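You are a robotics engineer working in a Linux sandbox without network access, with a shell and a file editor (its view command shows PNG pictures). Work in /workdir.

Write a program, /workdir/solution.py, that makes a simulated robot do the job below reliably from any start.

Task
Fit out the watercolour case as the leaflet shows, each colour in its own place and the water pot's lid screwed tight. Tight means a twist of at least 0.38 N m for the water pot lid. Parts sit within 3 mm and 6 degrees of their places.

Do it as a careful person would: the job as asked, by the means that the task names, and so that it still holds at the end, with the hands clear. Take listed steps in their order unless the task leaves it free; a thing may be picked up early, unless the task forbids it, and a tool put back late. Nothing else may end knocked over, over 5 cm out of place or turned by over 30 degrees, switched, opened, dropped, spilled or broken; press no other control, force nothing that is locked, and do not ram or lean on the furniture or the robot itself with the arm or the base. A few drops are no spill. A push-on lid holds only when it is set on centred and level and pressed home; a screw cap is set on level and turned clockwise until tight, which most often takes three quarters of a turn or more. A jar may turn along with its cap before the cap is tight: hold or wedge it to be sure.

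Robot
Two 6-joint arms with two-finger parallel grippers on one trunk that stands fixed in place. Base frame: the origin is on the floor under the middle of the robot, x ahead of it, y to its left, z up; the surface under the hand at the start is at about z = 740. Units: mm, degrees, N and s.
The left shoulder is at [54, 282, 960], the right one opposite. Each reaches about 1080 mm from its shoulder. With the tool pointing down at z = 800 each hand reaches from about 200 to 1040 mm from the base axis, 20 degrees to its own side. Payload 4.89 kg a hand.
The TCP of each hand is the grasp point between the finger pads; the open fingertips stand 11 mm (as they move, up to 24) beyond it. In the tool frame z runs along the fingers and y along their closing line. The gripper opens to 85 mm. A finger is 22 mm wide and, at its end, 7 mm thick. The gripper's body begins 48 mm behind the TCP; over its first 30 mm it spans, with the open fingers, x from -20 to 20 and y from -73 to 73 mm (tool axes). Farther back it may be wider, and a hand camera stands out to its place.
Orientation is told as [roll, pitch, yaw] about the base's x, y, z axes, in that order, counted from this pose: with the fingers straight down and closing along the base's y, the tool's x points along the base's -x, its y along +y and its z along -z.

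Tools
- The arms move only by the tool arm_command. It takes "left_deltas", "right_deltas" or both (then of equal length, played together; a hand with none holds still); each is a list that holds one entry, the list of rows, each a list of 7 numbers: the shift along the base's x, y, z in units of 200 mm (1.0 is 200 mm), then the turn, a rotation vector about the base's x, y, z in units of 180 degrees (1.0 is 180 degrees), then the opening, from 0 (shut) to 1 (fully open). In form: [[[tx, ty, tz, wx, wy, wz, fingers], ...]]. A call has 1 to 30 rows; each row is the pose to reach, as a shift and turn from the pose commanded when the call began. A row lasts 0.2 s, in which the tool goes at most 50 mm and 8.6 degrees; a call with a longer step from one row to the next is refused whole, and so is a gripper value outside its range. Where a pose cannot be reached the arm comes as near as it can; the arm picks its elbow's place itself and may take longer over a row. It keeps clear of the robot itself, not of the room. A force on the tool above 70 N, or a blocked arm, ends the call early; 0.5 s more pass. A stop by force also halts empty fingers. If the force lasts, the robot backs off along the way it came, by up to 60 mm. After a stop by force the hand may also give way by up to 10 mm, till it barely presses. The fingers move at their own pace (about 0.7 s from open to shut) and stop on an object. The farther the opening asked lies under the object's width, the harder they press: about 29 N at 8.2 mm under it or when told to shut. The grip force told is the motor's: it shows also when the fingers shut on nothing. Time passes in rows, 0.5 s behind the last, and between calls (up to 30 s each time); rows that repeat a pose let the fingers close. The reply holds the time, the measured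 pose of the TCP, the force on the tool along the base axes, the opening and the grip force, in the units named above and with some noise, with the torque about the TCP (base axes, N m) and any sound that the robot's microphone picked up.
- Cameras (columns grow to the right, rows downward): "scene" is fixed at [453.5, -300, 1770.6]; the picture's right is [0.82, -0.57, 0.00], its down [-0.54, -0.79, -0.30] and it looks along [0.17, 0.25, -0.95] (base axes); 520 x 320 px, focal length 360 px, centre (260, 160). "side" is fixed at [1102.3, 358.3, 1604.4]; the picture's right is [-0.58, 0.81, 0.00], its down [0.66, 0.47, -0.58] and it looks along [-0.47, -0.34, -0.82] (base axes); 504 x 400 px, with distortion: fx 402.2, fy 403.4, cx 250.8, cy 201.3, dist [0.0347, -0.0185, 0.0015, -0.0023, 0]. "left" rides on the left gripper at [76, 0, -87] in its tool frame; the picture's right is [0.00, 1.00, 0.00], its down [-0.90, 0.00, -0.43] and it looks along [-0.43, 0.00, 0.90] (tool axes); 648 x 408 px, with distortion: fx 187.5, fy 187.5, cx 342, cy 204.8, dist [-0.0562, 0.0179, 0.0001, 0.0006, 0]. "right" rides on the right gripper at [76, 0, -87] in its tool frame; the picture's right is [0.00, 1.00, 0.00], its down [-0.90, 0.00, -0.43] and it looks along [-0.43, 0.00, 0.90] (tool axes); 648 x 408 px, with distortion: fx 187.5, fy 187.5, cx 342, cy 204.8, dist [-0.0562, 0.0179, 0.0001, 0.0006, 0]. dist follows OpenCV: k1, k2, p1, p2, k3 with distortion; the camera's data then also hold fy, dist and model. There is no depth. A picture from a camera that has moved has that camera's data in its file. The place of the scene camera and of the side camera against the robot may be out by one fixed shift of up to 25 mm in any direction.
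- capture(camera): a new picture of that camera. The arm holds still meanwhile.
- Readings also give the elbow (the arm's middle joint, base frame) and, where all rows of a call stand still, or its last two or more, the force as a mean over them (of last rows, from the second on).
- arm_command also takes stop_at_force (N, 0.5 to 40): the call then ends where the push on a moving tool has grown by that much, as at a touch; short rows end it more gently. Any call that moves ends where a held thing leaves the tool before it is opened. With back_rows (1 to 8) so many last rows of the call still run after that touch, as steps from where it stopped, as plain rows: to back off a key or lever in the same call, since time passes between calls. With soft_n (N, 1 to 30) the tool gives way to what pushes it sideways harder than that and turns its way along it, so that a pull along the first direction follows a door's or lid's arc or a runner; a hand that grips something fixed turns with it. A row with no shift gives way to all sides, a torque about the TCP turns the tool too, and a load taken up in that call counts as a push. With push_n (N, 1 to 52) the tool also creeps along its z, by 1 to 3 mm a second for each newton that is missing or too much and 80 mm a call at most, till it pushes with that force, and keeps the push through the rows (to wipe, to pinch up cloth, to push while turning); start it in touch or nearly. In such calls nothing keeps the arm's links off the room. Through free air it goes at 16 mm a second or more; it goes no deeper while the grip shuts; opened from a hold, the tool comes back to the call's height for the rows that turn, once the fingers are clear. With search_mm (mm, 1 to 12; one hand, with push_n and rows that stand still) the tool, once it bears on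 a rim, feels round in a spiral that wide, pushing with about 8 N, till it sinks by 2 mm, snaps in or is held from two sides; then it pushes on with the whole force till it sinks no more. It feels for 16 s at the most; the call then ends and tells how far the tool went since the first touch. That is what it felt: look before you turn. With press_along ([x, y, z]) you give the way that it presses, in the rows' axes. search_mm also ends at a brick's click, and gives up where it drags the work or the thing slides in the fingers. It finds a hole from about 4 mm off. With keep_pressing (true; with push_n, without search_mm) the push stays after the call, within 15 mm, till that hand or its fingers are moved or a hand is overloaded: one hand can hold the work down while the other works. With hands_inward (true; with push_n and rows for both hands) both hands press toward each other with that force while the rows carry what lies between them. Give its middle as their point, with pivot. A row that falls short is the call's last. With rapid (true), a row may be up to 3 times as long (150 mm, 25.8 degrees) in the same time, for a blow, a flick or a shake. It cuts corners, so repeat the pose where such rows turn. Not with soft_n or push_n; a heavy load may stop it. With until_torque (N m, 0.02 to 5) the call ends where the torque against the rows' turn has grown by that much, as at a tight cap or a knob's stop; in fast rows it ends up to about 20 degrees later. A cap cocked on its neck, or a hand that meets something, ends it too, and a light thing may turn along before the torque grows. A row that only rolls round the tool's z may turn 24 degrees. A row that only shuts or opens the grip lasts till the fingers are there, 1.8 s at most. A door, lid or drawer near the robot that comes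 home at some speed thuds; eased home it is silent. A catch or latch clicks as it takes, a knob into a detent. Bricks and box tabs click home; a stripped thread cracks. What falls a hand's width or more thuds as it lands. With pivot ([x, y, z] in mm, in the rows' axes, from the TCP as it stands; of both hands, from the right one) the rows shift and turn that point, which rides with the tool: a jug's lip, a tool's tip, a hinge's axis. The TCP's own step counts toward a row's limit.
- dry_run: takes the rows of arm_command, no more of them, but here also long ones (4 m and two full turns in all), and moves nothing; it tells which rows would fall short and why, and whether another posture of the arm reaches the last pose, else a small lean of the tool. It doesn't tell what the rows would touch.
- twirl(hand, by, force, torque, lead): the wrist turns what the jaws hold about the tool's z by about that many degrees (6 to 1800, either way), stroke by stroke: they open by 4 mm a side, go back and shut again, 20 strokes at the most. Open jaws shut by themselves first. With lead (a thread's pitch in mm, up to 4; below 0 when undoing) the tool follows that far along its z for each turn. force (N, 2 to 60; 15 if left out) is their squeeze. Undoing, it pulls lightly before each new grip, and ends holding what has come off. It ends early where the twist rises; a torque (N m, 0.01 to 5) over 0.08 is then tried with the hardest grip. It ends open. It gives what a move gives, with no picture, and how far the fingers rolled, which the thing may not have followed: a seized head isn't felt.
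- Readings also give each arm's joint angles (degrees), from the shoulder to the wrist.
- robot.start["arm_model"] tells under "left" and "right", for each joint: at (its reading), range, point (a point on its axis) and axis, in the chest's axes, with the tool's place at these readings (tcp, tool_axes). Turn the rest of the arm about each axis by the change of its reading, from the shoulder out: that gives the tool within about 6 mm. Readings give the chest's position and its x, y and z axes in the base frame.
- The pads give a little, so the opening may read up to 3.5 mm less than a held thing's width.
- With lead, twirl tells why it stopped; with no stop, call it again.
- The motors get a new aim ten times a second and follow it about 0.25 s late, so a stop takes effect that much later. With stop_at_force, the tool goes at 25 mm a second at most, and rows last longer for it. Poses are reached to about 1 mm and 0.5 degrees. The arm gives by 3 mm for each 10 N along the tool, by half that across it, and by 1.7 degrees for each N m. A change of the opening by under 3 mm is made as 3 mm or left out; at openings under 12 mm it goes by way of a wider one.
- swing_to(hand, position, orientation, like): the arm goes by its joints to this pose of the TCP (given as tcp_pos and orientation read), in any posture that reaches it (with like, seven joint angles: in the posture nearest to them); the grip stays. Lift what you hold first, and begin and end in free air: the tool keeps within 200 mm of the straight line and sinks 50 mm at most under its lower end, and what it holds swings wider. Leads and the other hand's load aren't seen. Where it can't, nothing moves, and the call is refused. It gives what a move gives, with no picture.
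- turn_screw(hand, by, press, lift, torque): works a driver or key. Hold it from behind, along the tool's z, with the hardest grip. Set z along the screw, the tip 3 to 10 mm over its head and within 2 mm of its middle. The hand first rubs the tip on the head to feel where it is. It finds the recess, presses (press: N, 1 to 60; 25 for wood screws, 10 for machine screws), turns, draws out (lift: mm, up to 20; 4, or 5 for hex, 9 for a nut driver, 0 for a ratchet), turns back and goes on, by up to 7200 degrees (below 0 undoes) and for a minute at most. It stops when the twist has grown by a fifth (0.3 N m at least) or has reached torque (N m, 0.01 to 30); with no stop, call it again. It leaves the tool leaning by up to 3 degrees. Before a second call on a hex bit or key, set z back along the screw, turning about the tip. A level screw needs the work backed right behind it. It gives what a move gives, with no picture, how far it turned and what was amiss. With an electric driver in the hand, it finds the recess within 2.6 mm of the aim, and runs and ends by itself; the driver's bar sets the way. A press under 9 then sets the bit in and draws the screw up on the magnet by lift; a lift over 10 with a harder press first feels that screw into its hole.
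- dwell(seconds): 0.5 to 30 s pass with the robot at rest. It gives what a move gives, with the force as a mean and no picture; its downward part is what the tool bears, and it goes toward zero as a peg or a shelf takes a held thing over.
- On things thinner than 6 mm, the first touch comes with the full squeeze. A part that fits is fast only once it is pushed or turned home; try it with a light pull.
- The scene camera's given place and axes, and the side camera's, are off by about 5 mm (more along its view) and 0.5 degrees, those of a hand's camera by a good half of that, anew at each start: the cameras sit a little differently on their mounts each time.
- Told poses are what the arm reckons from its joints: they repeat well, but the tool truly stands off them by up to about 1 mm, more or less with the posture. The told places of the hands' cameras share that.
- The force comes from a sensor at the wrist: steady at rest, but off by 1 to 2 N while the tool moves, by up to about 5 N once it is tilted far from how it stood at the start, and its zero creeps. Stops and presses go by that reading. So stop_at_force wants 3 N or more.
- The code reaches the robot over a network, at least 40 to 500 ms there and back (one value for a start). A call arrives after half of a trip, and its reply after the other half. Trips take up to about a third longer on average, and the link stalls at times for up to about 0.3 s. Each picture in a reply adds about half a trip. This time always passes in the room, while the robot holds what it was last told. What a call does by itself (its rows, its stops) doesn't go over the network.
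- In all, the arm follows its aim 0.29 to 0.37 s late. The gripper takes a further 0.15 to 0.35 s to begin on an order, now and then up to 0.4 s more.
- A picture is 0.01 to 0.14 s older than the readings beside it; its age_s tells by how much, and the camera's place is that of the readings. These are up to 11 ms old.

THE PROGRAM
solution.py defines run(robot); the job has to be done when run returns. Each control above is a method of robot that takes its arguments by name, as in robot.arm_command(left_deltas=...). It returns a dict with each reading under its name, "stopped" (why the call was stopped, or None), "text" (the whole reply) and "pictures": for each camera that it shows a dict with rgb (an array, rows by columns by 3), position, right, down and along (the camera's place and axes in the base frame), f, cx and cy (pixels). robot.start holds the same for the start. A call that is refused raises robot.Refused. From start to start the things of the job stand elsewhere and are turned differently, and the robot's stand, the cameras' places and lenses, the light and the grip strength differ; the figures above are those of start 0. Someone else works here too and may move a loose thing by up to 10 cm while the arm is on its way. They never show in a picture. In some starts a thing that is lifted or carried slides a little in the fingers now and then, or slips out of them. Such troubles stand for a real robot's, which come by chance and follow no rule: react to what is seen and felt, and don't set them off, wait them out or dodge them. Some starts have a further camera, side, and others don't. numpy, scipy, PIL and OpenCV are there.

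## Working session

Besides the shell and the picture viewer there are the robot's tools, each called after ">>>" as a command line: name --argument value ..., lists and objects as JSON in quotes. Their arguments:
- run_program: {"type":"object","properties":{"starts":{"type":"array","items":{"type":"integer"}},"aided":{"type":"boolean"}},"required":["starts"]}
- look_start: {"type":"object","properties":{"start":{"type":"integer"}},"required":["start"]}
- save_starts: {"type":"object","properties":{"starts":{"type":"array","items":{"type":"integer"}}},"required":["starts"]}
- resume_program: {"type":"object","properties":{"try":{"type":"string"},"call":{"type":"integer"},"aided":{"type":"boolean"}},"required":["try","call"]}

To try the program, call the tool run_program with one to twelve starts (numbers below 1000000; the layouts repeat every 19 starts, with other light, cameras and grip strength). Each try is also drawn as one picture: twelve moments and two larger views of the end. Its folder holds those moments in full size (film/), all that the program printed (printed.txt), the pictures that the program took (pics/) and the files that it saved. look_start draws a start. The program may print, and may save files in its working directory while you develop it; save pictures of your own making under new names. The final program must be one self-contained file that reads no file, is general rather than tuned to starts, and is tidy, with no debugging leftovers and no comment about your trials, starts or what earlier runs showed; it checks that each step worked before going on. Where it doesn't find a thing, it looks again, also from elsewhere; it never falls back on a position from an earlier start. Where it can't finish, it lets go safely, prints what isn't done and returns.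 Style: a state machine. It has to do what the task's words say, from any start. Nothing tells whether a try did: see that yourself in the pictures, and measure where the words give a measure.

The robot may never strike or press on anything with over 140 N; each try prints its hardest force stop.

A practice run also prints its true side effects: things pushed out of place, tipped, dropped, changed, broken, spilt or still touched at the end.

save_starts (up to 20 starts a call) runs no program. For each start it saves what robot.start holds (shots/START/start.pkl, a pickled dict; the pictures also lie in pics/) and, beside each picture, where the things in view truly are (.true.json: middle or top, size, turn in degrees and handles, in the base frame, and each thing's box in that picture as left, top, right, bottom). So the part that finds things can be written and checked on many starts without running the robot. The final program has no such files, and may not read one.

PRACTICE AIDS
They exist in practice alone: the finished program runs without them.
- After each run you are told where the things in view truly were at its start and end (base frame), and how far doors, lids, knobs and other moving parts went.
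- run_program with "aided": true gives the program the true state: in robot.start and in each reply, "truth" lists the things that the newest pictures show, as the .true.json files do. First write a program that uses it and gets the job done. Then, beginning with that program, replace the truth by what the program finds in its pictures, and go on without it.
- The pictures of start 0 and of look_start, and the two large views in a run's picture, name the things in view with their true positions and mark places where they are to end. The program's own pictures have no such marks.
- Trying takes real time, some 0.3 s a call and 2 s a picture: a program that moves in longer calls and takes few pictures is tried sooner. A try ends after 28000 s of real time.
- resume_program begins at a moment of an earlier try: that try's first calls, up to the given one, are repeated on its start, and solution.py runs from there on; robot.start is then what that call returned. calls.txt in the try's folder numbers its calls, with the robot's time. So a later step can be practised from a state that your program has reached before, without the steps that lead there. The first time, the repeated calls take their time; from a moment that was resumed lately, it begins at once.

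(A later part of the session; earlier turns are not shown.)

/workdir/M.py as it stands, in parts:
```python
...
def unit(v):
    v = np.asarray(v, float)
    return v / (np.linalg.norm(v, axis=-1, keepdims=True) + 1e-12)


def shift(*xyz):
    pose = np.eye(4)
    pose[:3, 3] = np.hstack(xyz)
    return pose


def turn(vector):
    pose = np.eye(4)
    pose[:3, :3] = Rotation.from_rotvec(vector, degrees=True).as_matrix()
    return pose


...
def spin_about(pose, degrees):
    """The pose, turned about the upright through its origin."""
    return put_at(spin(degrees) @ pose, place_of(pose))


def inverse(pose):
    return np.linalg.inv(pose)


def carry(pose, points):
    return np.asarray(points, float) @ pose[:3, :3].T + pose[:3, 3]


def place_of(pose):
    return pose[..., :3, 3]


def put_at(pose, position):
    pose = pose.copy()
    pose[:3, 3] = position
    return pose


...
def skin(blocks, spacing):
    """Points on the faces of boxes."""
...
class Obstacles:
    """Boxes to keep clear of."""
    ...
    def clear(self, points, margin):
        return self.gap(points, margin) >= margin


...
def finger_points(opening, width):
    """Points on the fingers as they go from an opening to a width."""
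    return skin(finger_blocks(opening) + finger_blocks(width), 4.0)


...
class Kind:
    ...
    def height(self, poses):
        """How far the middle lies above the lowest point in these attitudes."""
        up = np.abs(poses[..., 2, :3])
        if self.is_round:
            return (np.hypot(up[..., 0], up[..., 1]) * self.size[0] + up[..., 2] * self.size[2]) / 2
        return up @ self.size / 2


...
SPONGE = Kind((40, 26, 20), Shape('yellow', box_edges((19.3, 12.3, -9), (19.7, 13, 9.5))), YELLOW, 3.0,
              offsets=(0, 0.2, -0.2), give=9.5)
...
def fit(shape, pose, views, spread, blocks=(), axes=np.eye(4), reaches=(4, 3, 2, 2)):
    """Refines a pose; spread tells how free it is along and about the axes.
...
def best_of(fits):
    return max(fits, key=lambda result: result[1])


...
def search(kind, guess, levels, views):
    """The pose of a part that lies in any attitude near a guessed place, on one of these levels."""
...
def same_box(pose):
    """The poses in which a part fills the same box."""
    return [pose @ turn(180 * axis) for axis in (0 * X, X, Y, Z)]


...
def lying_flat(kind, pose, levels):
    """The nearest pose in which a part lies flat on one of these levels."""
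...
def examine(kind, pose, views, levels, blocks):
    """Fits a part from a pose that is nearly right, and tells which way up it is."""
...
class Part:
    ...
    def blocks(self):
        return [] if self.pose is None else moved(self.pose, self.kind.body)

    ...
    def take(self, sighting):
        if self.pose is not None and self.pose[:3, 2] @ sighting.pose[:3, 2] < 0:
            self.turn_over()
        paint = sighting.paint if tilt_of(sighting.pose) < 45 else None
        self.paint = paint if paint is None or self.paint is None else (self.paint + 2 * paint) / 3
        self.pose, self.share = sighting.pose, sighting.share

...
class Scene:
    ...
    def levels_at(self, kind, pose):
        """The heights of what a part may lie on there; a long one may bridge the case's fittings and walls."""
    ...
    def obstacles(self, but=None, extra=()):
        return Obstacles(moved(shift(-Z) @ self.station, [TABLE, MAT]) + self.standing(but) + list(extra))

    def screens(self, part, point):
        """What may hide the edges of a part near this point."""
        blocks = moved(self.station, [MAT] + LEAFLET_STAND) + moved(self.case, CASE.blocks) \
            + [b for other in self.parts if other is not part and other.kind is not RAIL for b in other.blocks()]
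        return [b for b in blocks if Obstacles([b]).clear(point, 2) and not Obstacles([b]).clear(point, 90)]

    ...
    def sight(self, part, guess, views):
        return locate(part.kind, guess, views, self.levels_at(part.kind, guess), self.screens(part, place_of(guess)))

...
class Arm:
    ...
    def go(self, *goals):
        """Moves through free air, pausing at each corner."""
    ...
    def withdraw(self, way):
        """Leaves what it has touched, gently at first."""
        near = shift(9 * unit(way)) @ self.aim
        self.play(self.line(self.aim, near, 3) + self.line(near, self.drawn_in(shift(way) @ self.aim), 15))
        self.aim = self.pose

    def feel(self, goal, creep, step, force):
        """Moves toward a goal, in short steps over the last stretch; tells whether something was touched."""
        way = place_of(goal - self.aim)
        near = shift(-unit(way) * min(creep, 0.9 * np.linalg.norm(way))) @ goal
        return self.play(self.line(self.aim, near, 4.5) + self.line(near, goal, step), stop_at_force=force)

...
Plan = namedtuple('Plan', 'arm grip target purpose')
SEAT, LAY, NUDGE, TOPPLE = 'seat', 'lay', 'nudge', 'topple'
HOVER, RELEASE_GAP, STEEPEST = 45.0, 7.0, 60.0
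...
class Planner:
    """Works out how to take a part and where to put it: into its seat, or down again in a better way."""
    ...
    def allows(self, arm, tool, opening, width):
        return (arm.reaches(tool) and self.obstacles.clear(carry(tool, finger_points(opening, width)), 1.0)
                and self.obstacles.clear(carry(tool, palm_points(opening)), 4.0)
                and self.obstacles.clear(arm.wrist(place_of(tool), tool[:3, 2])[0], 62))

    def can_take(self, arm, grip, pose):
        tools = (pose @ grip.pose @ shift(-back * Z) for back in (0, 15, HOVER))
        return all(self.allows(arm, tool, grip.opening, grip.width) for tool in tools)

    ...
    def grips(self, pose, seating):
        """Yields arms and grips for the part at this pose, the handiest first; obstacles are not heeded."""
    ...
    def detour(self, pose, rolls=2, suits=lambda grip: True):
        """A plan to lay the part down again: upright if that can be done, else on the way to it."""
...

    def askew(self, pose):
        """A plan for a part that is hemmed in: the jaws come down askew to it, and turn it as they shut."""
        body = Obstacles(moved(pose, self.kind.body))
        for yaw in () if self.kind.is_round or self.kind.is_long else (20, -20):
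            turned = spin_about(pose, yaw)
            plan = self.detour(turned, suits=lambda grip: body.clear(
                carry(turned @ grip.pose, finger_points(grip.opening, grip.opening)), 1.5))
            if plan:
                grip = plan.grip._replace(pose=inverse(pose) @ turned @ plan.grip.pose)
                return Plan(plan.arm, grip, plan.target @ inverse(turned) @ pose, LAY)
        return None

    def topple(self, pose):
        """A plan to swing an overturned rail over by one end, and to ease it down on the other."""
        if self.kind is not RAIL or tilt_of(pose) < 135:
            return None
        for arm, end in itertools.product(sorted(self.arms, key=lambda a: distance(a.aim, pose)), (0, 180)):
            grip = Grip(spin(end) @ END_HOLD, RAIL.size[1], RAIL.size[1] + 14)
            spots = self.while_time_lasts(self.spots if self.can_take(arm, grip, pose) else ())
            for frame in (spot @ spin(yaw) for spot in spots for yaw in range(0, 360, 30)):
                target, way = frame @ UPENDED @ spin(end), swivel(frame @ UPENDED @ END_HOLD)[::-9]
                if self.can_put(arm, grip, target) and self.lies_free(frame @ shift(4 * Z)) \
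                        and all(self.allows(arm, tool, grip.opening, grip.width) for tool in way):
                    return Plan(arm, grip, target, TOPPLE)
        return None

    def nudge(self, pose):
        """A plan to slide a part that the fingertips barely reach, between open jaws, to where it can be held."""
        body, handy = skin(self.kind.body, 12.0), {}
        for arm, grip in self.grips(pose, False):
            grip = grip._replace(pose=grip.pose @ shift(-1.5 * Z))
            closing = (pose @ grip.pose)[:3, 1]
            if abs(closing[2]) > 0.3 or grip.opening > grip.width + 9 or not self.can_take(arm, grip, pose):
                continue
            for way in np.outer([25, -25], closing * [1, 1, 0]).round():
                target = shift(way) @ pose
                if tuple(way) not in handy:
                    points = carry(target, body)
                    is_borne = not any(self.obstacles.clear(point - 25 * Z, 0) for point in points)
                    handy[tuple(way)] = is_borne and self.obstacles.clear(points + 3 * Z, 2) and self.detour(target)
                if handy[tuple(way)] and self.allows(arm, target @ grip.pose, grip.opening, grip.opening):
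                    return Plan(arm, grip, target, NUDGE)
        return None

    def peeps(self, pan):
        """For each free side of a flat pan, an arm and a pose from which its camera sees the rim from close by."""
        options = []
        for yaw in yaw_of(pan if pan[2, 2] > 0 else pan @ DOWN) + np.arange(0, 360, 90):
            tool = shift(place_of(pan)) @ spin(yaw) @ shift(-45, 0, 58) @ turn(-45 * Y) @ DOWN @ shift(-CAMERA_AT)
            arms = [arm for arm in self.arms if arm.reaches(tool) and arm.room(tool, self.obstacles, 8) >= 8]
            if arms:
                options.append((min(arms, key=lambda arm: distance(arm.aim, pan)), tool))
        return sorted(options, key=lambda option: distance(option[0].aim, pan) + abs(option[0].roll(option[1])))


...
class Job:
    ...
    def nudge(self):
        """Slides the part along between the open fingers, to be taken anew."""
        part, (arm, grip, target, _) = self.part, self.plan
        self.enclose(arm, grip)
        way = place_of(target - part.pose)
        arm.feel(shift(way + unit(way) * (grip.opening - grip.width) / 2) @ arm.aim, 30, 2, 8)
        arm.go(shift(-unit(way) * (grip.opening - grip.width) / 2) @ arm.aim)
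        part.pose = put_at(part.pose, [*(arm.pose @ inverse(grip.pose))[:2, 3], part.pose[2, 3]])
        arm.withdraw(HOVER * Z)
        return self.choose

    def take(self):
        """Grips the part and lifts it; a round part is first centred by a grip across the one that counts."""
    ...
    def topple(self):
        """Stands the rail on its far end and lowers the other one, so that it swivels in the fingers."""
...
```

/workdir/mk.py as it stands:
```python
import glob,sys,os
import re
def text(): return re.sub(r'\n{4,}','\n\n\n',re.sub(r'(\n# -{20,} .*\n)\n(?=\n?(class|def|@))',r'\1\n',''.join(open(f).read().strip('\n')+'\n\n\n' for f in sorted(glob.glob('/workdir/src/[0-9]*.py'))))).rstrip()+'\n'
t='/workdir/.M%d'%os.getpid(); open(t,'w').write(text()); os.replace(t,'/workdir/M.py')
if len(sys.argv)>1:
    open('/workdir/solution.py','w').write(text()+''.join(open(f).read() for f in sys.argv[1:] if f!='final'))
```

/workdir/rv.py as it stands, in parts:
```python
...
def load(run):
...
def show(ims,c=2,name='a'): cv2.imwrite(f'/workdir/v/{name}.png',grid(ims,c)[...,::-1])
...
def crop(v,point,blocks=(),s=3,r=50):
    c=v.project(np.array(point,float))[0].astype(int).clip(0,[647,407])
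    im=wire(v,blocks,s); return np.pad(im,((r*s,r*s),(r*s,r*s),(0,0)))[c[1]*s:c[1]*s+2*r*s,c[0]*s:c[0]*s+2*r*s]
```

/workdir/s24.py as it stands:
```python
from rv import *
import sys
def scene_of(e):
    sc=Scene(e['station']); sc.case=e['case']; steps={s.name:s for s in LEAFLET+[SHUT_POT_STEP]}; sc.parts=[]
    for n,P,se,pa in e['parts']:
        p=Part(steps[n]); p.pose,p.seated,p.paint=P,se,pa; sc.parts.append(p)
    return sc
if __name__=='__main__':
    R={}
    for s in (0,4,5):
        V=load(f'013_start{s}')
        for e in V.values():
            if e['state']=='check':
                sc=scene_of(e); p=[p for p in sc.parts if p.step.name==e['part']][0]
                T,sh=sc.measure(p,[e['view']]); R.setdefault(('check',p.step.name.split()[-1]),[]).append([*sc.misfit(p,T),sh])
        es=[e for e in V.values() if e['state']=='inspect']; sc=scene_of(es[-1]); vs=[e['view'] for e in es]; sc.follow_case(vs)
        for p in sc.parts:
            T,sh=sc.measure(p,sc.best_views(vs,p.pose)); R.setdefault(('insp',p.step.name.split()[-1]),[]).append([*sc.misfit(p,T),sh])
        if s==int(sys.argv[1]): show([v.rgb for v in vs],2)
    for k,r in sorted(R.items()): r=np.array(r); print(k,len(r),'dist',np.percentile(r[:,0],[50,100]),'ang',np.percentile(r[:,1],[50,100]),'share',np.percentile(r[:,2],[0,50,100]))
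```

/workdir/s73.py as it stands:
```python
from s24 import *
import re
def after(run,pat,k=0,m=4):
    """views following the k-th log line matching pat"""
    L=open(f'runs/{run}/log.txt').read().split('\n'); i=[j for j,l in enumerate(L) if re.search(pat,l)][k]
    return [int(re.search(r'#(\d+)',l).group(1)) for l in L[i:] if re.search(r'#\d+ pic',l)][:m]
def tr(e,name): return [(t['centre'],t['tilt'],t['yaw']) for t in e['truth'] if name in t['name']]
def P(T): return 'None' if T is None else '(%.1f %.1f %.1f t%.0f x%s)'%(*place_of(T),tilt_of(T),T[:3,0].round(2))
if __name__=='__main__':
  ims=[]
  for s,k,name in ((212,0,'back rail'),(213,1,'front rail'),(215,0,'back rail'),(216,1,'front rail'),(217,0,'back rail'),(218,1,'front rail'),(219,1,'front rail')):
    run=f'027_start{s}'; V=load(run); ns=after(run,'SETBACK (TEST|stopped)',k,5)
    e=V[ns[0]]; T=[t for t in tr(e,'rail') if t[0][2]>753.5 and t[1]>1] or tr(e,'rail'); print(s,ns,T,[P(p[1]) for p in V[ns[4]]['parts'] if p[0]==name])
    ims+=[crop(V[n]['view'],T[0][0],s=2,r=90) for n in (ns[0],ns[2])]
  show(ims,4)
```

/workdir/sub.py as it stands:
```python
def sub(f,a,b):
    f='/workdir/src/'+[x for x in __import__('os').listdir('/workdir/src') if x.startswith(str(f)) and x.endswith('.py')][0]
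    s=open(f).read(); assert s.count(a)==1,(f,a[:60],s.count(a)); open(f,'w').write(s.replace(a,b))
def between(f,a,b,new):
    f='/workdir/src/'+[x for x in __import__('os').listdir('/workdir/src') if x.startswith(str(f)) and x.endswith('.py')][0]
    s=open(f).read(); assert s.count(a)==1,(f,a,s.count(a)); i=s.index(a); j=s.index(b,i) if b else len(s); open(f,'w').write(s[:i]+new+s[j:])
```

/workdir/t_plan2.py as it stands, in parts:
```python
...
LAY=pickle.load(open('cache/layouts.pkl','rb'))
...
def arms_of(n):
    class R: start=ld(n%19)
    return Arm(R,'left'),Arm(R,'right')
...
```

View /workdir/v/a.png

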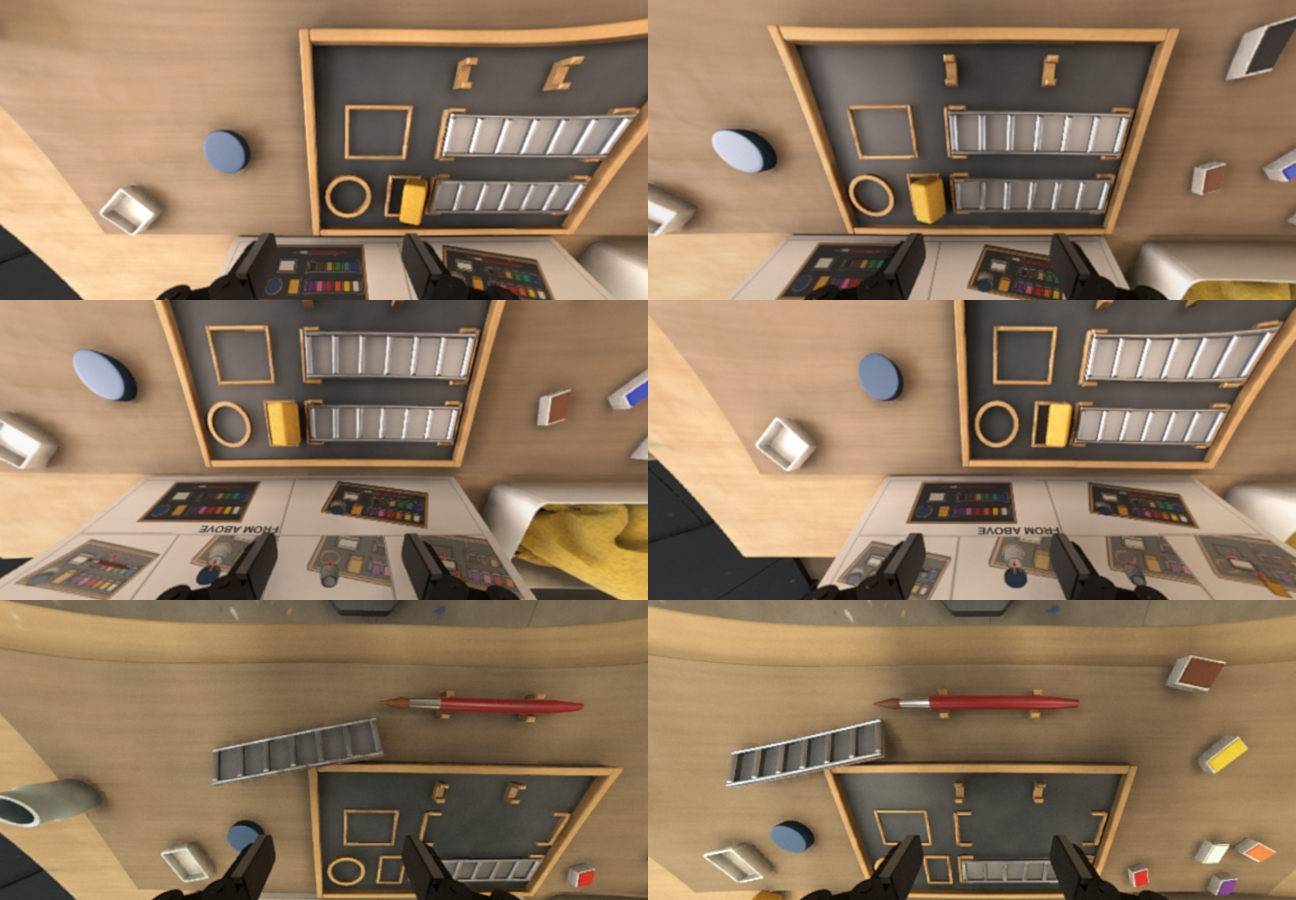

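```bash
cd /workdir && export OMP_NUM_THREADS=1 && python - <<'E'
from sub import *
between(8,"    def askew(self, pose):","    def topple(self, pose):",
'''    def straddles(self, tool, grip):
        """Whether the open fingers stay clear of the part itself."""
        return Obstacles(self.part.blocks()).clear(carry(tool, finger_points(grip.opening, grip.opening)), 1.5)

    def askew(self, pose):
        """A plan for a part that is hemmed in: the jaws come down askew to it, and turn it as they shut."""
        for yaw in () if self.kind.is_round or self.kind.is_long else (20, -20):
            turned = spin_about(pose, yaw)
            plan = self.detour(turned, suits=lambda grip: self.straddles(turned @ grip.pose, grip))
            if plan:
                grip = plan.grip._replace(pose=inverse(pose) @ turned @ plan.grip.pose)
                return Plan(plan.arm, grip, plan.target @ inverse(turned) @ pose, LAY)
        return None

''')
between(8,"    def nudge(self, pose):","    def peeps(self, pan):",
'''    def nudge(self, pose):
        """A plan to slide a part that leans or is barely reached, between open jaws, to where it can be held."""
        flat = lying_flat(self.kind, pose, [pose[2, 3] - self.kind.height(pose)])
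        body, handy = skin(self.kind.body, 12.0), {}
        for arm, grip in self.grips(flat, False):
            grip = grip._replace(pose=grip.pose @ shift(-1.5 * Z))
            tool = flat @ grip.pose
            if abs(tool[2, 1]) > 0.3 or not (self.can_take(arm, grip, flat) and self.straddles(tool, grip)):
                continue
            for way in np.outer([25, -25, 12, -12], tool[:3, 1] * [1, 1, 0]).round():
                target = shift(way) @ flat
                if tuple(way) not in handy:
                    points = carry(target, body)
                    is_borne = not any(self.obstacles.clear(point - 25 * Z, 0) for point in points)
                    handy[tuple(way)] = is_borne and self.obstacles.clear(points + 3 * Z, 2) and self.detour(target)
                if handy[tuple(way)] and self.allows(arm, shift(way) @ tool, grip.opening, grip.opening):
                    return Plan(arm, grip._replace(pose=inverse(pose) @ tool), target, NUDGE)
        return None

''')
between(9,"        way = place_of(target - part.pose)","        arm.withdraw(HOVER * Z)\n        return self.choose\n\n    def take",
'''        way = place_of(target - part.pose) * [1, 1, 0]
        play = unit(way) * (grip.opening - grip.width) / 2
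        arm.feel(shift(way + play) @ arm.aim, 30, 2, 8)
        arm.go(shift(-play) @ arm.aim)
        part.pose = self.unsure_at = put_at(target, [*(arm.pose @ inverse(grip.pose))[:2, 3], target[2, 3]])
''')
E
python mk.py; cat > s81.py <<'E'
from s73 import *
from t_plan2 import arms_of
def tryall(sc,p,arms):
    print(p.step.name,P(p.pose))
    for way in (Planner.direct,Planner.topple,Planner.detour,Planner.nudge,Planner.askew):
        t0=time.time(); pl=way(Planner(sc,arms,p),p.pose); print('  ',way.__name__,pl and (pl.arm.name,P(p.pose@pl.grip.pose),[float(x) for x in pl.grip[1:]],P(pl.target)),'%.1f'%(time.time()-t0))
        if pl: break
if __name__=='__main__':
    V=load('030_start246'); sc=scene_of(V[266]); tryall(sc,sc.parts[1],arms_of(246))
    V=load('026_start117')
    for ns in ((120,122),):
        sc=scene_of(V[ns[0]]); vs=[V[n]['view'] for n in ns]; p=sc.parts[1]; p.take(sc.sight(p,p.pose,vs))
        sp=[q for q in sc.parts if q.kind is SPONGE][0]; sp.pose=shift(779.5,-160,759.1); tryall(sc,p,arms_of(117))
    for run,name in (('030_start241','sponge'),('030_start245','front rail')):
        V=load(run); n=after(run,'SETBACK no way',0,1)[0]; sc=scene_of(V[n]); p=[q for q in sc.parts if q.step.name==name][0]; print(tr(V[n],name[-4:])); tryall(sc,p,arms_of(int(run[-3:])))
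E
python s81.py; cat > s82.py <<'E'
from s73 import *
V=load('030_start243')
for ns in ((231,233,235,237),(239,241),(243,245,247,249)):
    sc=scene_of(V[ns[0]]); vs=[V[n]['view'] for n in ns]; p=[q for q in sc.parts if q.kind is SPONGE][0]; p.pose=None
    g=shift(711.7,-111,768); bl=sc.screens(p,place_of(g)); lv=sc.levels_at(SPONGE,g)
    a=examine(SPONGE,g,vs,lv,bl); f=search(SPONGE,g,lv,vs); b=examine(SPONGE,min(same_box(f),key=tilt_of),vs,lv,bl)
    c=best_of(fit(SPONGE.shape,shift(711.7,y,z)@turn(r*X),vs,[3,3,3,8,8,8],bl) for y in(-112,-108) for z in (770,773) for r in (90,-90,75,-75,105,-105))
    print(ns,'first',P(a.pose),a.share,'\n search',P(f),'second',P(b.pose),b.share,'\n best',P(c[0]),c[0][:3,2].round(2),c[1])
V2=[V[n]['view'] for n in (231,235,239,241)]
show([crop(v,[711,-110,768],s=4,r=40) for v in V2],4)
E
python s82.py
```

```text
front rail (613.5 -127.8 762.6 t37 x[-0.18  0.98  0.01])
   direct None 1.3
   topple None 0.0
   detour None 3.0
   nudge ('right', '(617.1 -146.8 774.0 t180 x[-0.18  0.98 -0.  ])', [37.0, 51.0], '(588.5 -132.8 751.7 t0 x[-0.18  0.98 -0.  ])') 0.3
front rail (724.8 -164.3 763.2 t143 x[-0.87  0.49 -0.01])
   direct None 0.0
   topple None 0.0
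   detour None 2.6
   nudge None 1.4
   askew None 0.0
[]
sponge (856.4 -218.0 763.0 t10 x[1.   0.02 0.07])
   direct None 0.2
   topple None 0.0
   detour None 3.1
   nudge None 1.4
   askew None 2.9
[([670.0, -45.0, 771.0], 19, -92.0), ([760.0, 47.0, 761.0], 0, 90.0)]
front rail (761.2 2.4 761.0 t0 x[-0.  1.  0.])
   direct None 1.3
   topple None 0.0
   detour None 3.6
   nudge None 1.7
   askew None 0.0
(231, 233, 235, 237) first (711.8 -111.0 767.9 t16 x[ 1.   -0.01  0.  ]) 0.4824313784889644 
 search (710.9 -110.4 774.5 t100 x[ 1.   -0.   -0.01]) second (710.9 -109.6 773.4 t68 x[ 1.   -0.    0.01]) 0.5914164326654373 
 best (711.7 -109.0 772.6 t117 x[ 1.   -0.    0.01]) [ 0.   -0.89 -0.46] 0.6764981840149241
(239, 241) first (711.7 -110.3 770.3 t0 x[ 1.    0.01 -0.  ]) 0.3377042780719514 
 search (710.7 -118.4 773.9 t105 x[-1.    0.02 -0.03]) second (710.7 -117.3 779.6 t71 x[-1.   -0.01 -0.01]) 0.4341345811713513 
 best (711.1 -109.4 774.2 t109 x[1.   0.   0.01]) [ 0.01 -0.94 -0.33] 0.6547117942470444
(243, 245, 247, 249) first (711.0 -111.0 768.2 t16 x[ 1.   -0.   -0.01]) 0.5033986980142849 
 search (710.9 -110.9 774.3 t82 x[-1.    0.01  0.07]) second (710.7 -109.5 773.3 t71 x[-1. -0.  0.]) 0.5849205726909831 
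 best (711.4 -109.1 772.7 t116 x[1.   0.   0.01]) [ 0.   -0.9  -0.44] 0.6686981581555661
```

View /workdir/v/a.png

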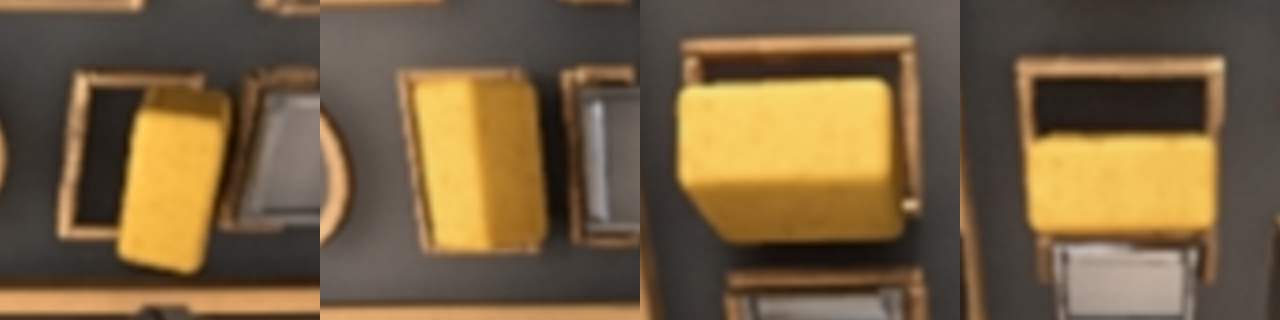

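```bash
cd /workdir && ls && cat mk.py && wc -l src/* && diff -r src src_030
```

```text
M.py
base.py
cache
cal.pkl
cal0.pkl
cam.py
casegeo.pkl
casegeo.py
casegeo2.pkl
casegeo2.py
chaos.py
chaos2.py
col.pkl
collect.py
ctx.sh
dev.py
e1.py
e2.py
e3.py
e4.py
ed1.py
ed2.py
ed3.py
ed4.py
ends.py
ex1.py
ex2.py
fit0.py
grid.py
lg.sh
lidtest.py
mk.py
mkscenes.py
mos.py
o1.txt
o2.txt
objgeo.py
pics
prof.pkl
railset.py
ref.pkl
runs
rv.py
s1.py
s10.py
s11.py
s12.py
s13.py
s14.py
s15.py
s16.py
s17.py
s18.py
s19.py
s2.py
s20.py
s21.py
s22.py
s23.py
s24.py
s25.py
s26.py
s27.py
s28.py
s3.py
s30.py
s31.py
s32.py
s33.py
s34.py
s35.py
s36.py
s37.py
s38.py
s39.py
s4.py
s40.py
s41.py
s42.py
s43.py
s44.py
s45.py
s46.py
s47.py
s48.py
s49.py
s5.py
s50.py
s51.py
s52.py
s53.py
s54.py
s55.py
s56.py
s57.py
s58.py
s59.py
s6.py
s60.py
s61.py
s62.py
s63.py
s64.py
s65.py
s66.py
s67.py
s68.py
s69.py
s7.py
s70.py
s71.py
s72.py
s73.py
s74.py
s75.py
s76.py
s77.py
s78.py
s79.py
s8.py
s80.py
s81.py
s82.py
s9.py
shim.py
shots
show.py
solution.py
src
src_019
src_022
src_023
src_024
src_025
src_026
src_029
src_030
st1.pkl
st2.pkl
start0
sub.py
t0.py
t_cal.py
t_pan.py
t_plan.py
t_plan2.py
t_rail.py
t_stat.py
t_sur2.py
t_survey.py
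tr.py
v
import glob,sys,os
import re
def text(): return re.sub(r'\n{4,}','\n\n\n',re.sub(r'(\n# -{20,} .*\n)\n(?=\n?(class|def|@))',r'\1\n',''.join(open(f).read().strip('\n')+'\n\n\n' for f in sorted(glob.glob('/workdir/src/[0-9]*.py'))))).rstrip()+'\n'
t='/workdir/.M%d'%os.getpid(); open(t,'w').write(text()); os.replace(t,'/workdir/M.py')
if len(sys.argv)>1:
    open('/workdir/solution.py','w').write(text()+''.join(open(f).read() for f in sys.argv[1:] if f!='final'))
    16 src/1_head.py
   191 src/2_geom.py
   221 src/3_shapes.py
   257 src/4_vision.py
   243 src/5_recognise.py
   307 src/6_scene.py
   144 src/7_arm.py
   291 src/8_plan.py
   506 src/9_job.py
  2176 total
diff -r src/8_plan.py src_030/8_plan.py
181,184d180
<     def straddles(self, tool, grip):
<         """Whether the open fingers stay clear of the part itself."""
<         return Obstacles(self.part.blocks()).clear(carry(tool, finger_points(grip.opening, grip.opening)), 1.5)
< 
186a183
>         body = Obstacles(moved(pose, self.kind.body))
189c186,187
<             plan = self.detour(turned, suits=lambda grip: self.straddles(turned @ grip.pose, grip))
---
>             plan = self.detour(turned, suits=lambda grip: body.clear(
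>                 carry(turned @ grip.pose, finger_points(grip.opening, grip.opening)), 1.5))
210,211c208
<         """A plan to slide a part that leans or is barely reached, between open jaws, to where it can be held."""
<         flat = lying_flat(self.kind, pose, [pose[2, 3] - self.kind.height(pose)])
---
>         """A plan to slide a part that the fingertips barely reach, between open jaws, to where it can be held."""
213c210
<         for arm, grip in self.grips(flat, False):
---
>         for arm, grip in self.grips(pose, False):
215,216c212,213
<             tool = flat @ grip.pose
<             if abs(tool[2, 1]) > 0.3 or not (self.can_take(arm, grip, flat) and self.straddles(tool, grip)):
---
>             closing = (pose @ grip.pose)[:3, 1]
>             if abs(closing[2]) > 0.3 or grip.opening > grip.width + 9 or not self.can_take(arm, grip, pose):
218,219c215,216
<             for way in np.outer([25, -25, 12, -12], tool[:3, 1] * [1, 1, 0]).round():
<                 target = shift(way) @ flat
---
>             for way in np.outer([25, -25], closing * [1, 1, 0]).round():
>                 target = shift(way) @ pose
224,225c221,222
<                 if handy[tuple(way)] and self.allows(arm, shift(way) @ tool, grip.opening, grip.opening):
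<                     return Plan(arm, grip._replace(pose=inverse(pose) @ tool), target, NUDGE)
---
>                 if handy[tuple(way)] and self.allows(arm, target @ grip.pose, grip.opening, grip.opening):
>                     return Plan(arm, grip, target, NUDGE)
diff -r src/9_job.py src_030/9_job.py
254,258c254,257
<         way = place_of(target - part.pose) * [1, 1, 0]
<         play = unit(way) * (grip.opening - grip.width) / 2
<         arm.feel(shift(way + play) @ arm.aim, 30, 2, 8)
<         arm.go(shift(-play) @ arm.aim)
<         part.pose = self.unsure_at = put_at(target, [*(arm.pose @ inverse(grip.pose))[:2, 3], target[2, 3]])
---
>         way = place_of(target - part.pose)
>         arm.feel(shift(way + unit(way) * (grip.opening - grip.width) / 2) @ arm.aim, 30, 2, 8)
>         arm.go(shift(-unit(way) * (grip.opening - grip.width) / 2) @ arm.aim)
>         part.pose = put_at(part.pose, [*(arm.pose @ inverse(grip.pose))[:2, 3], part.pose[2, 3]])
```

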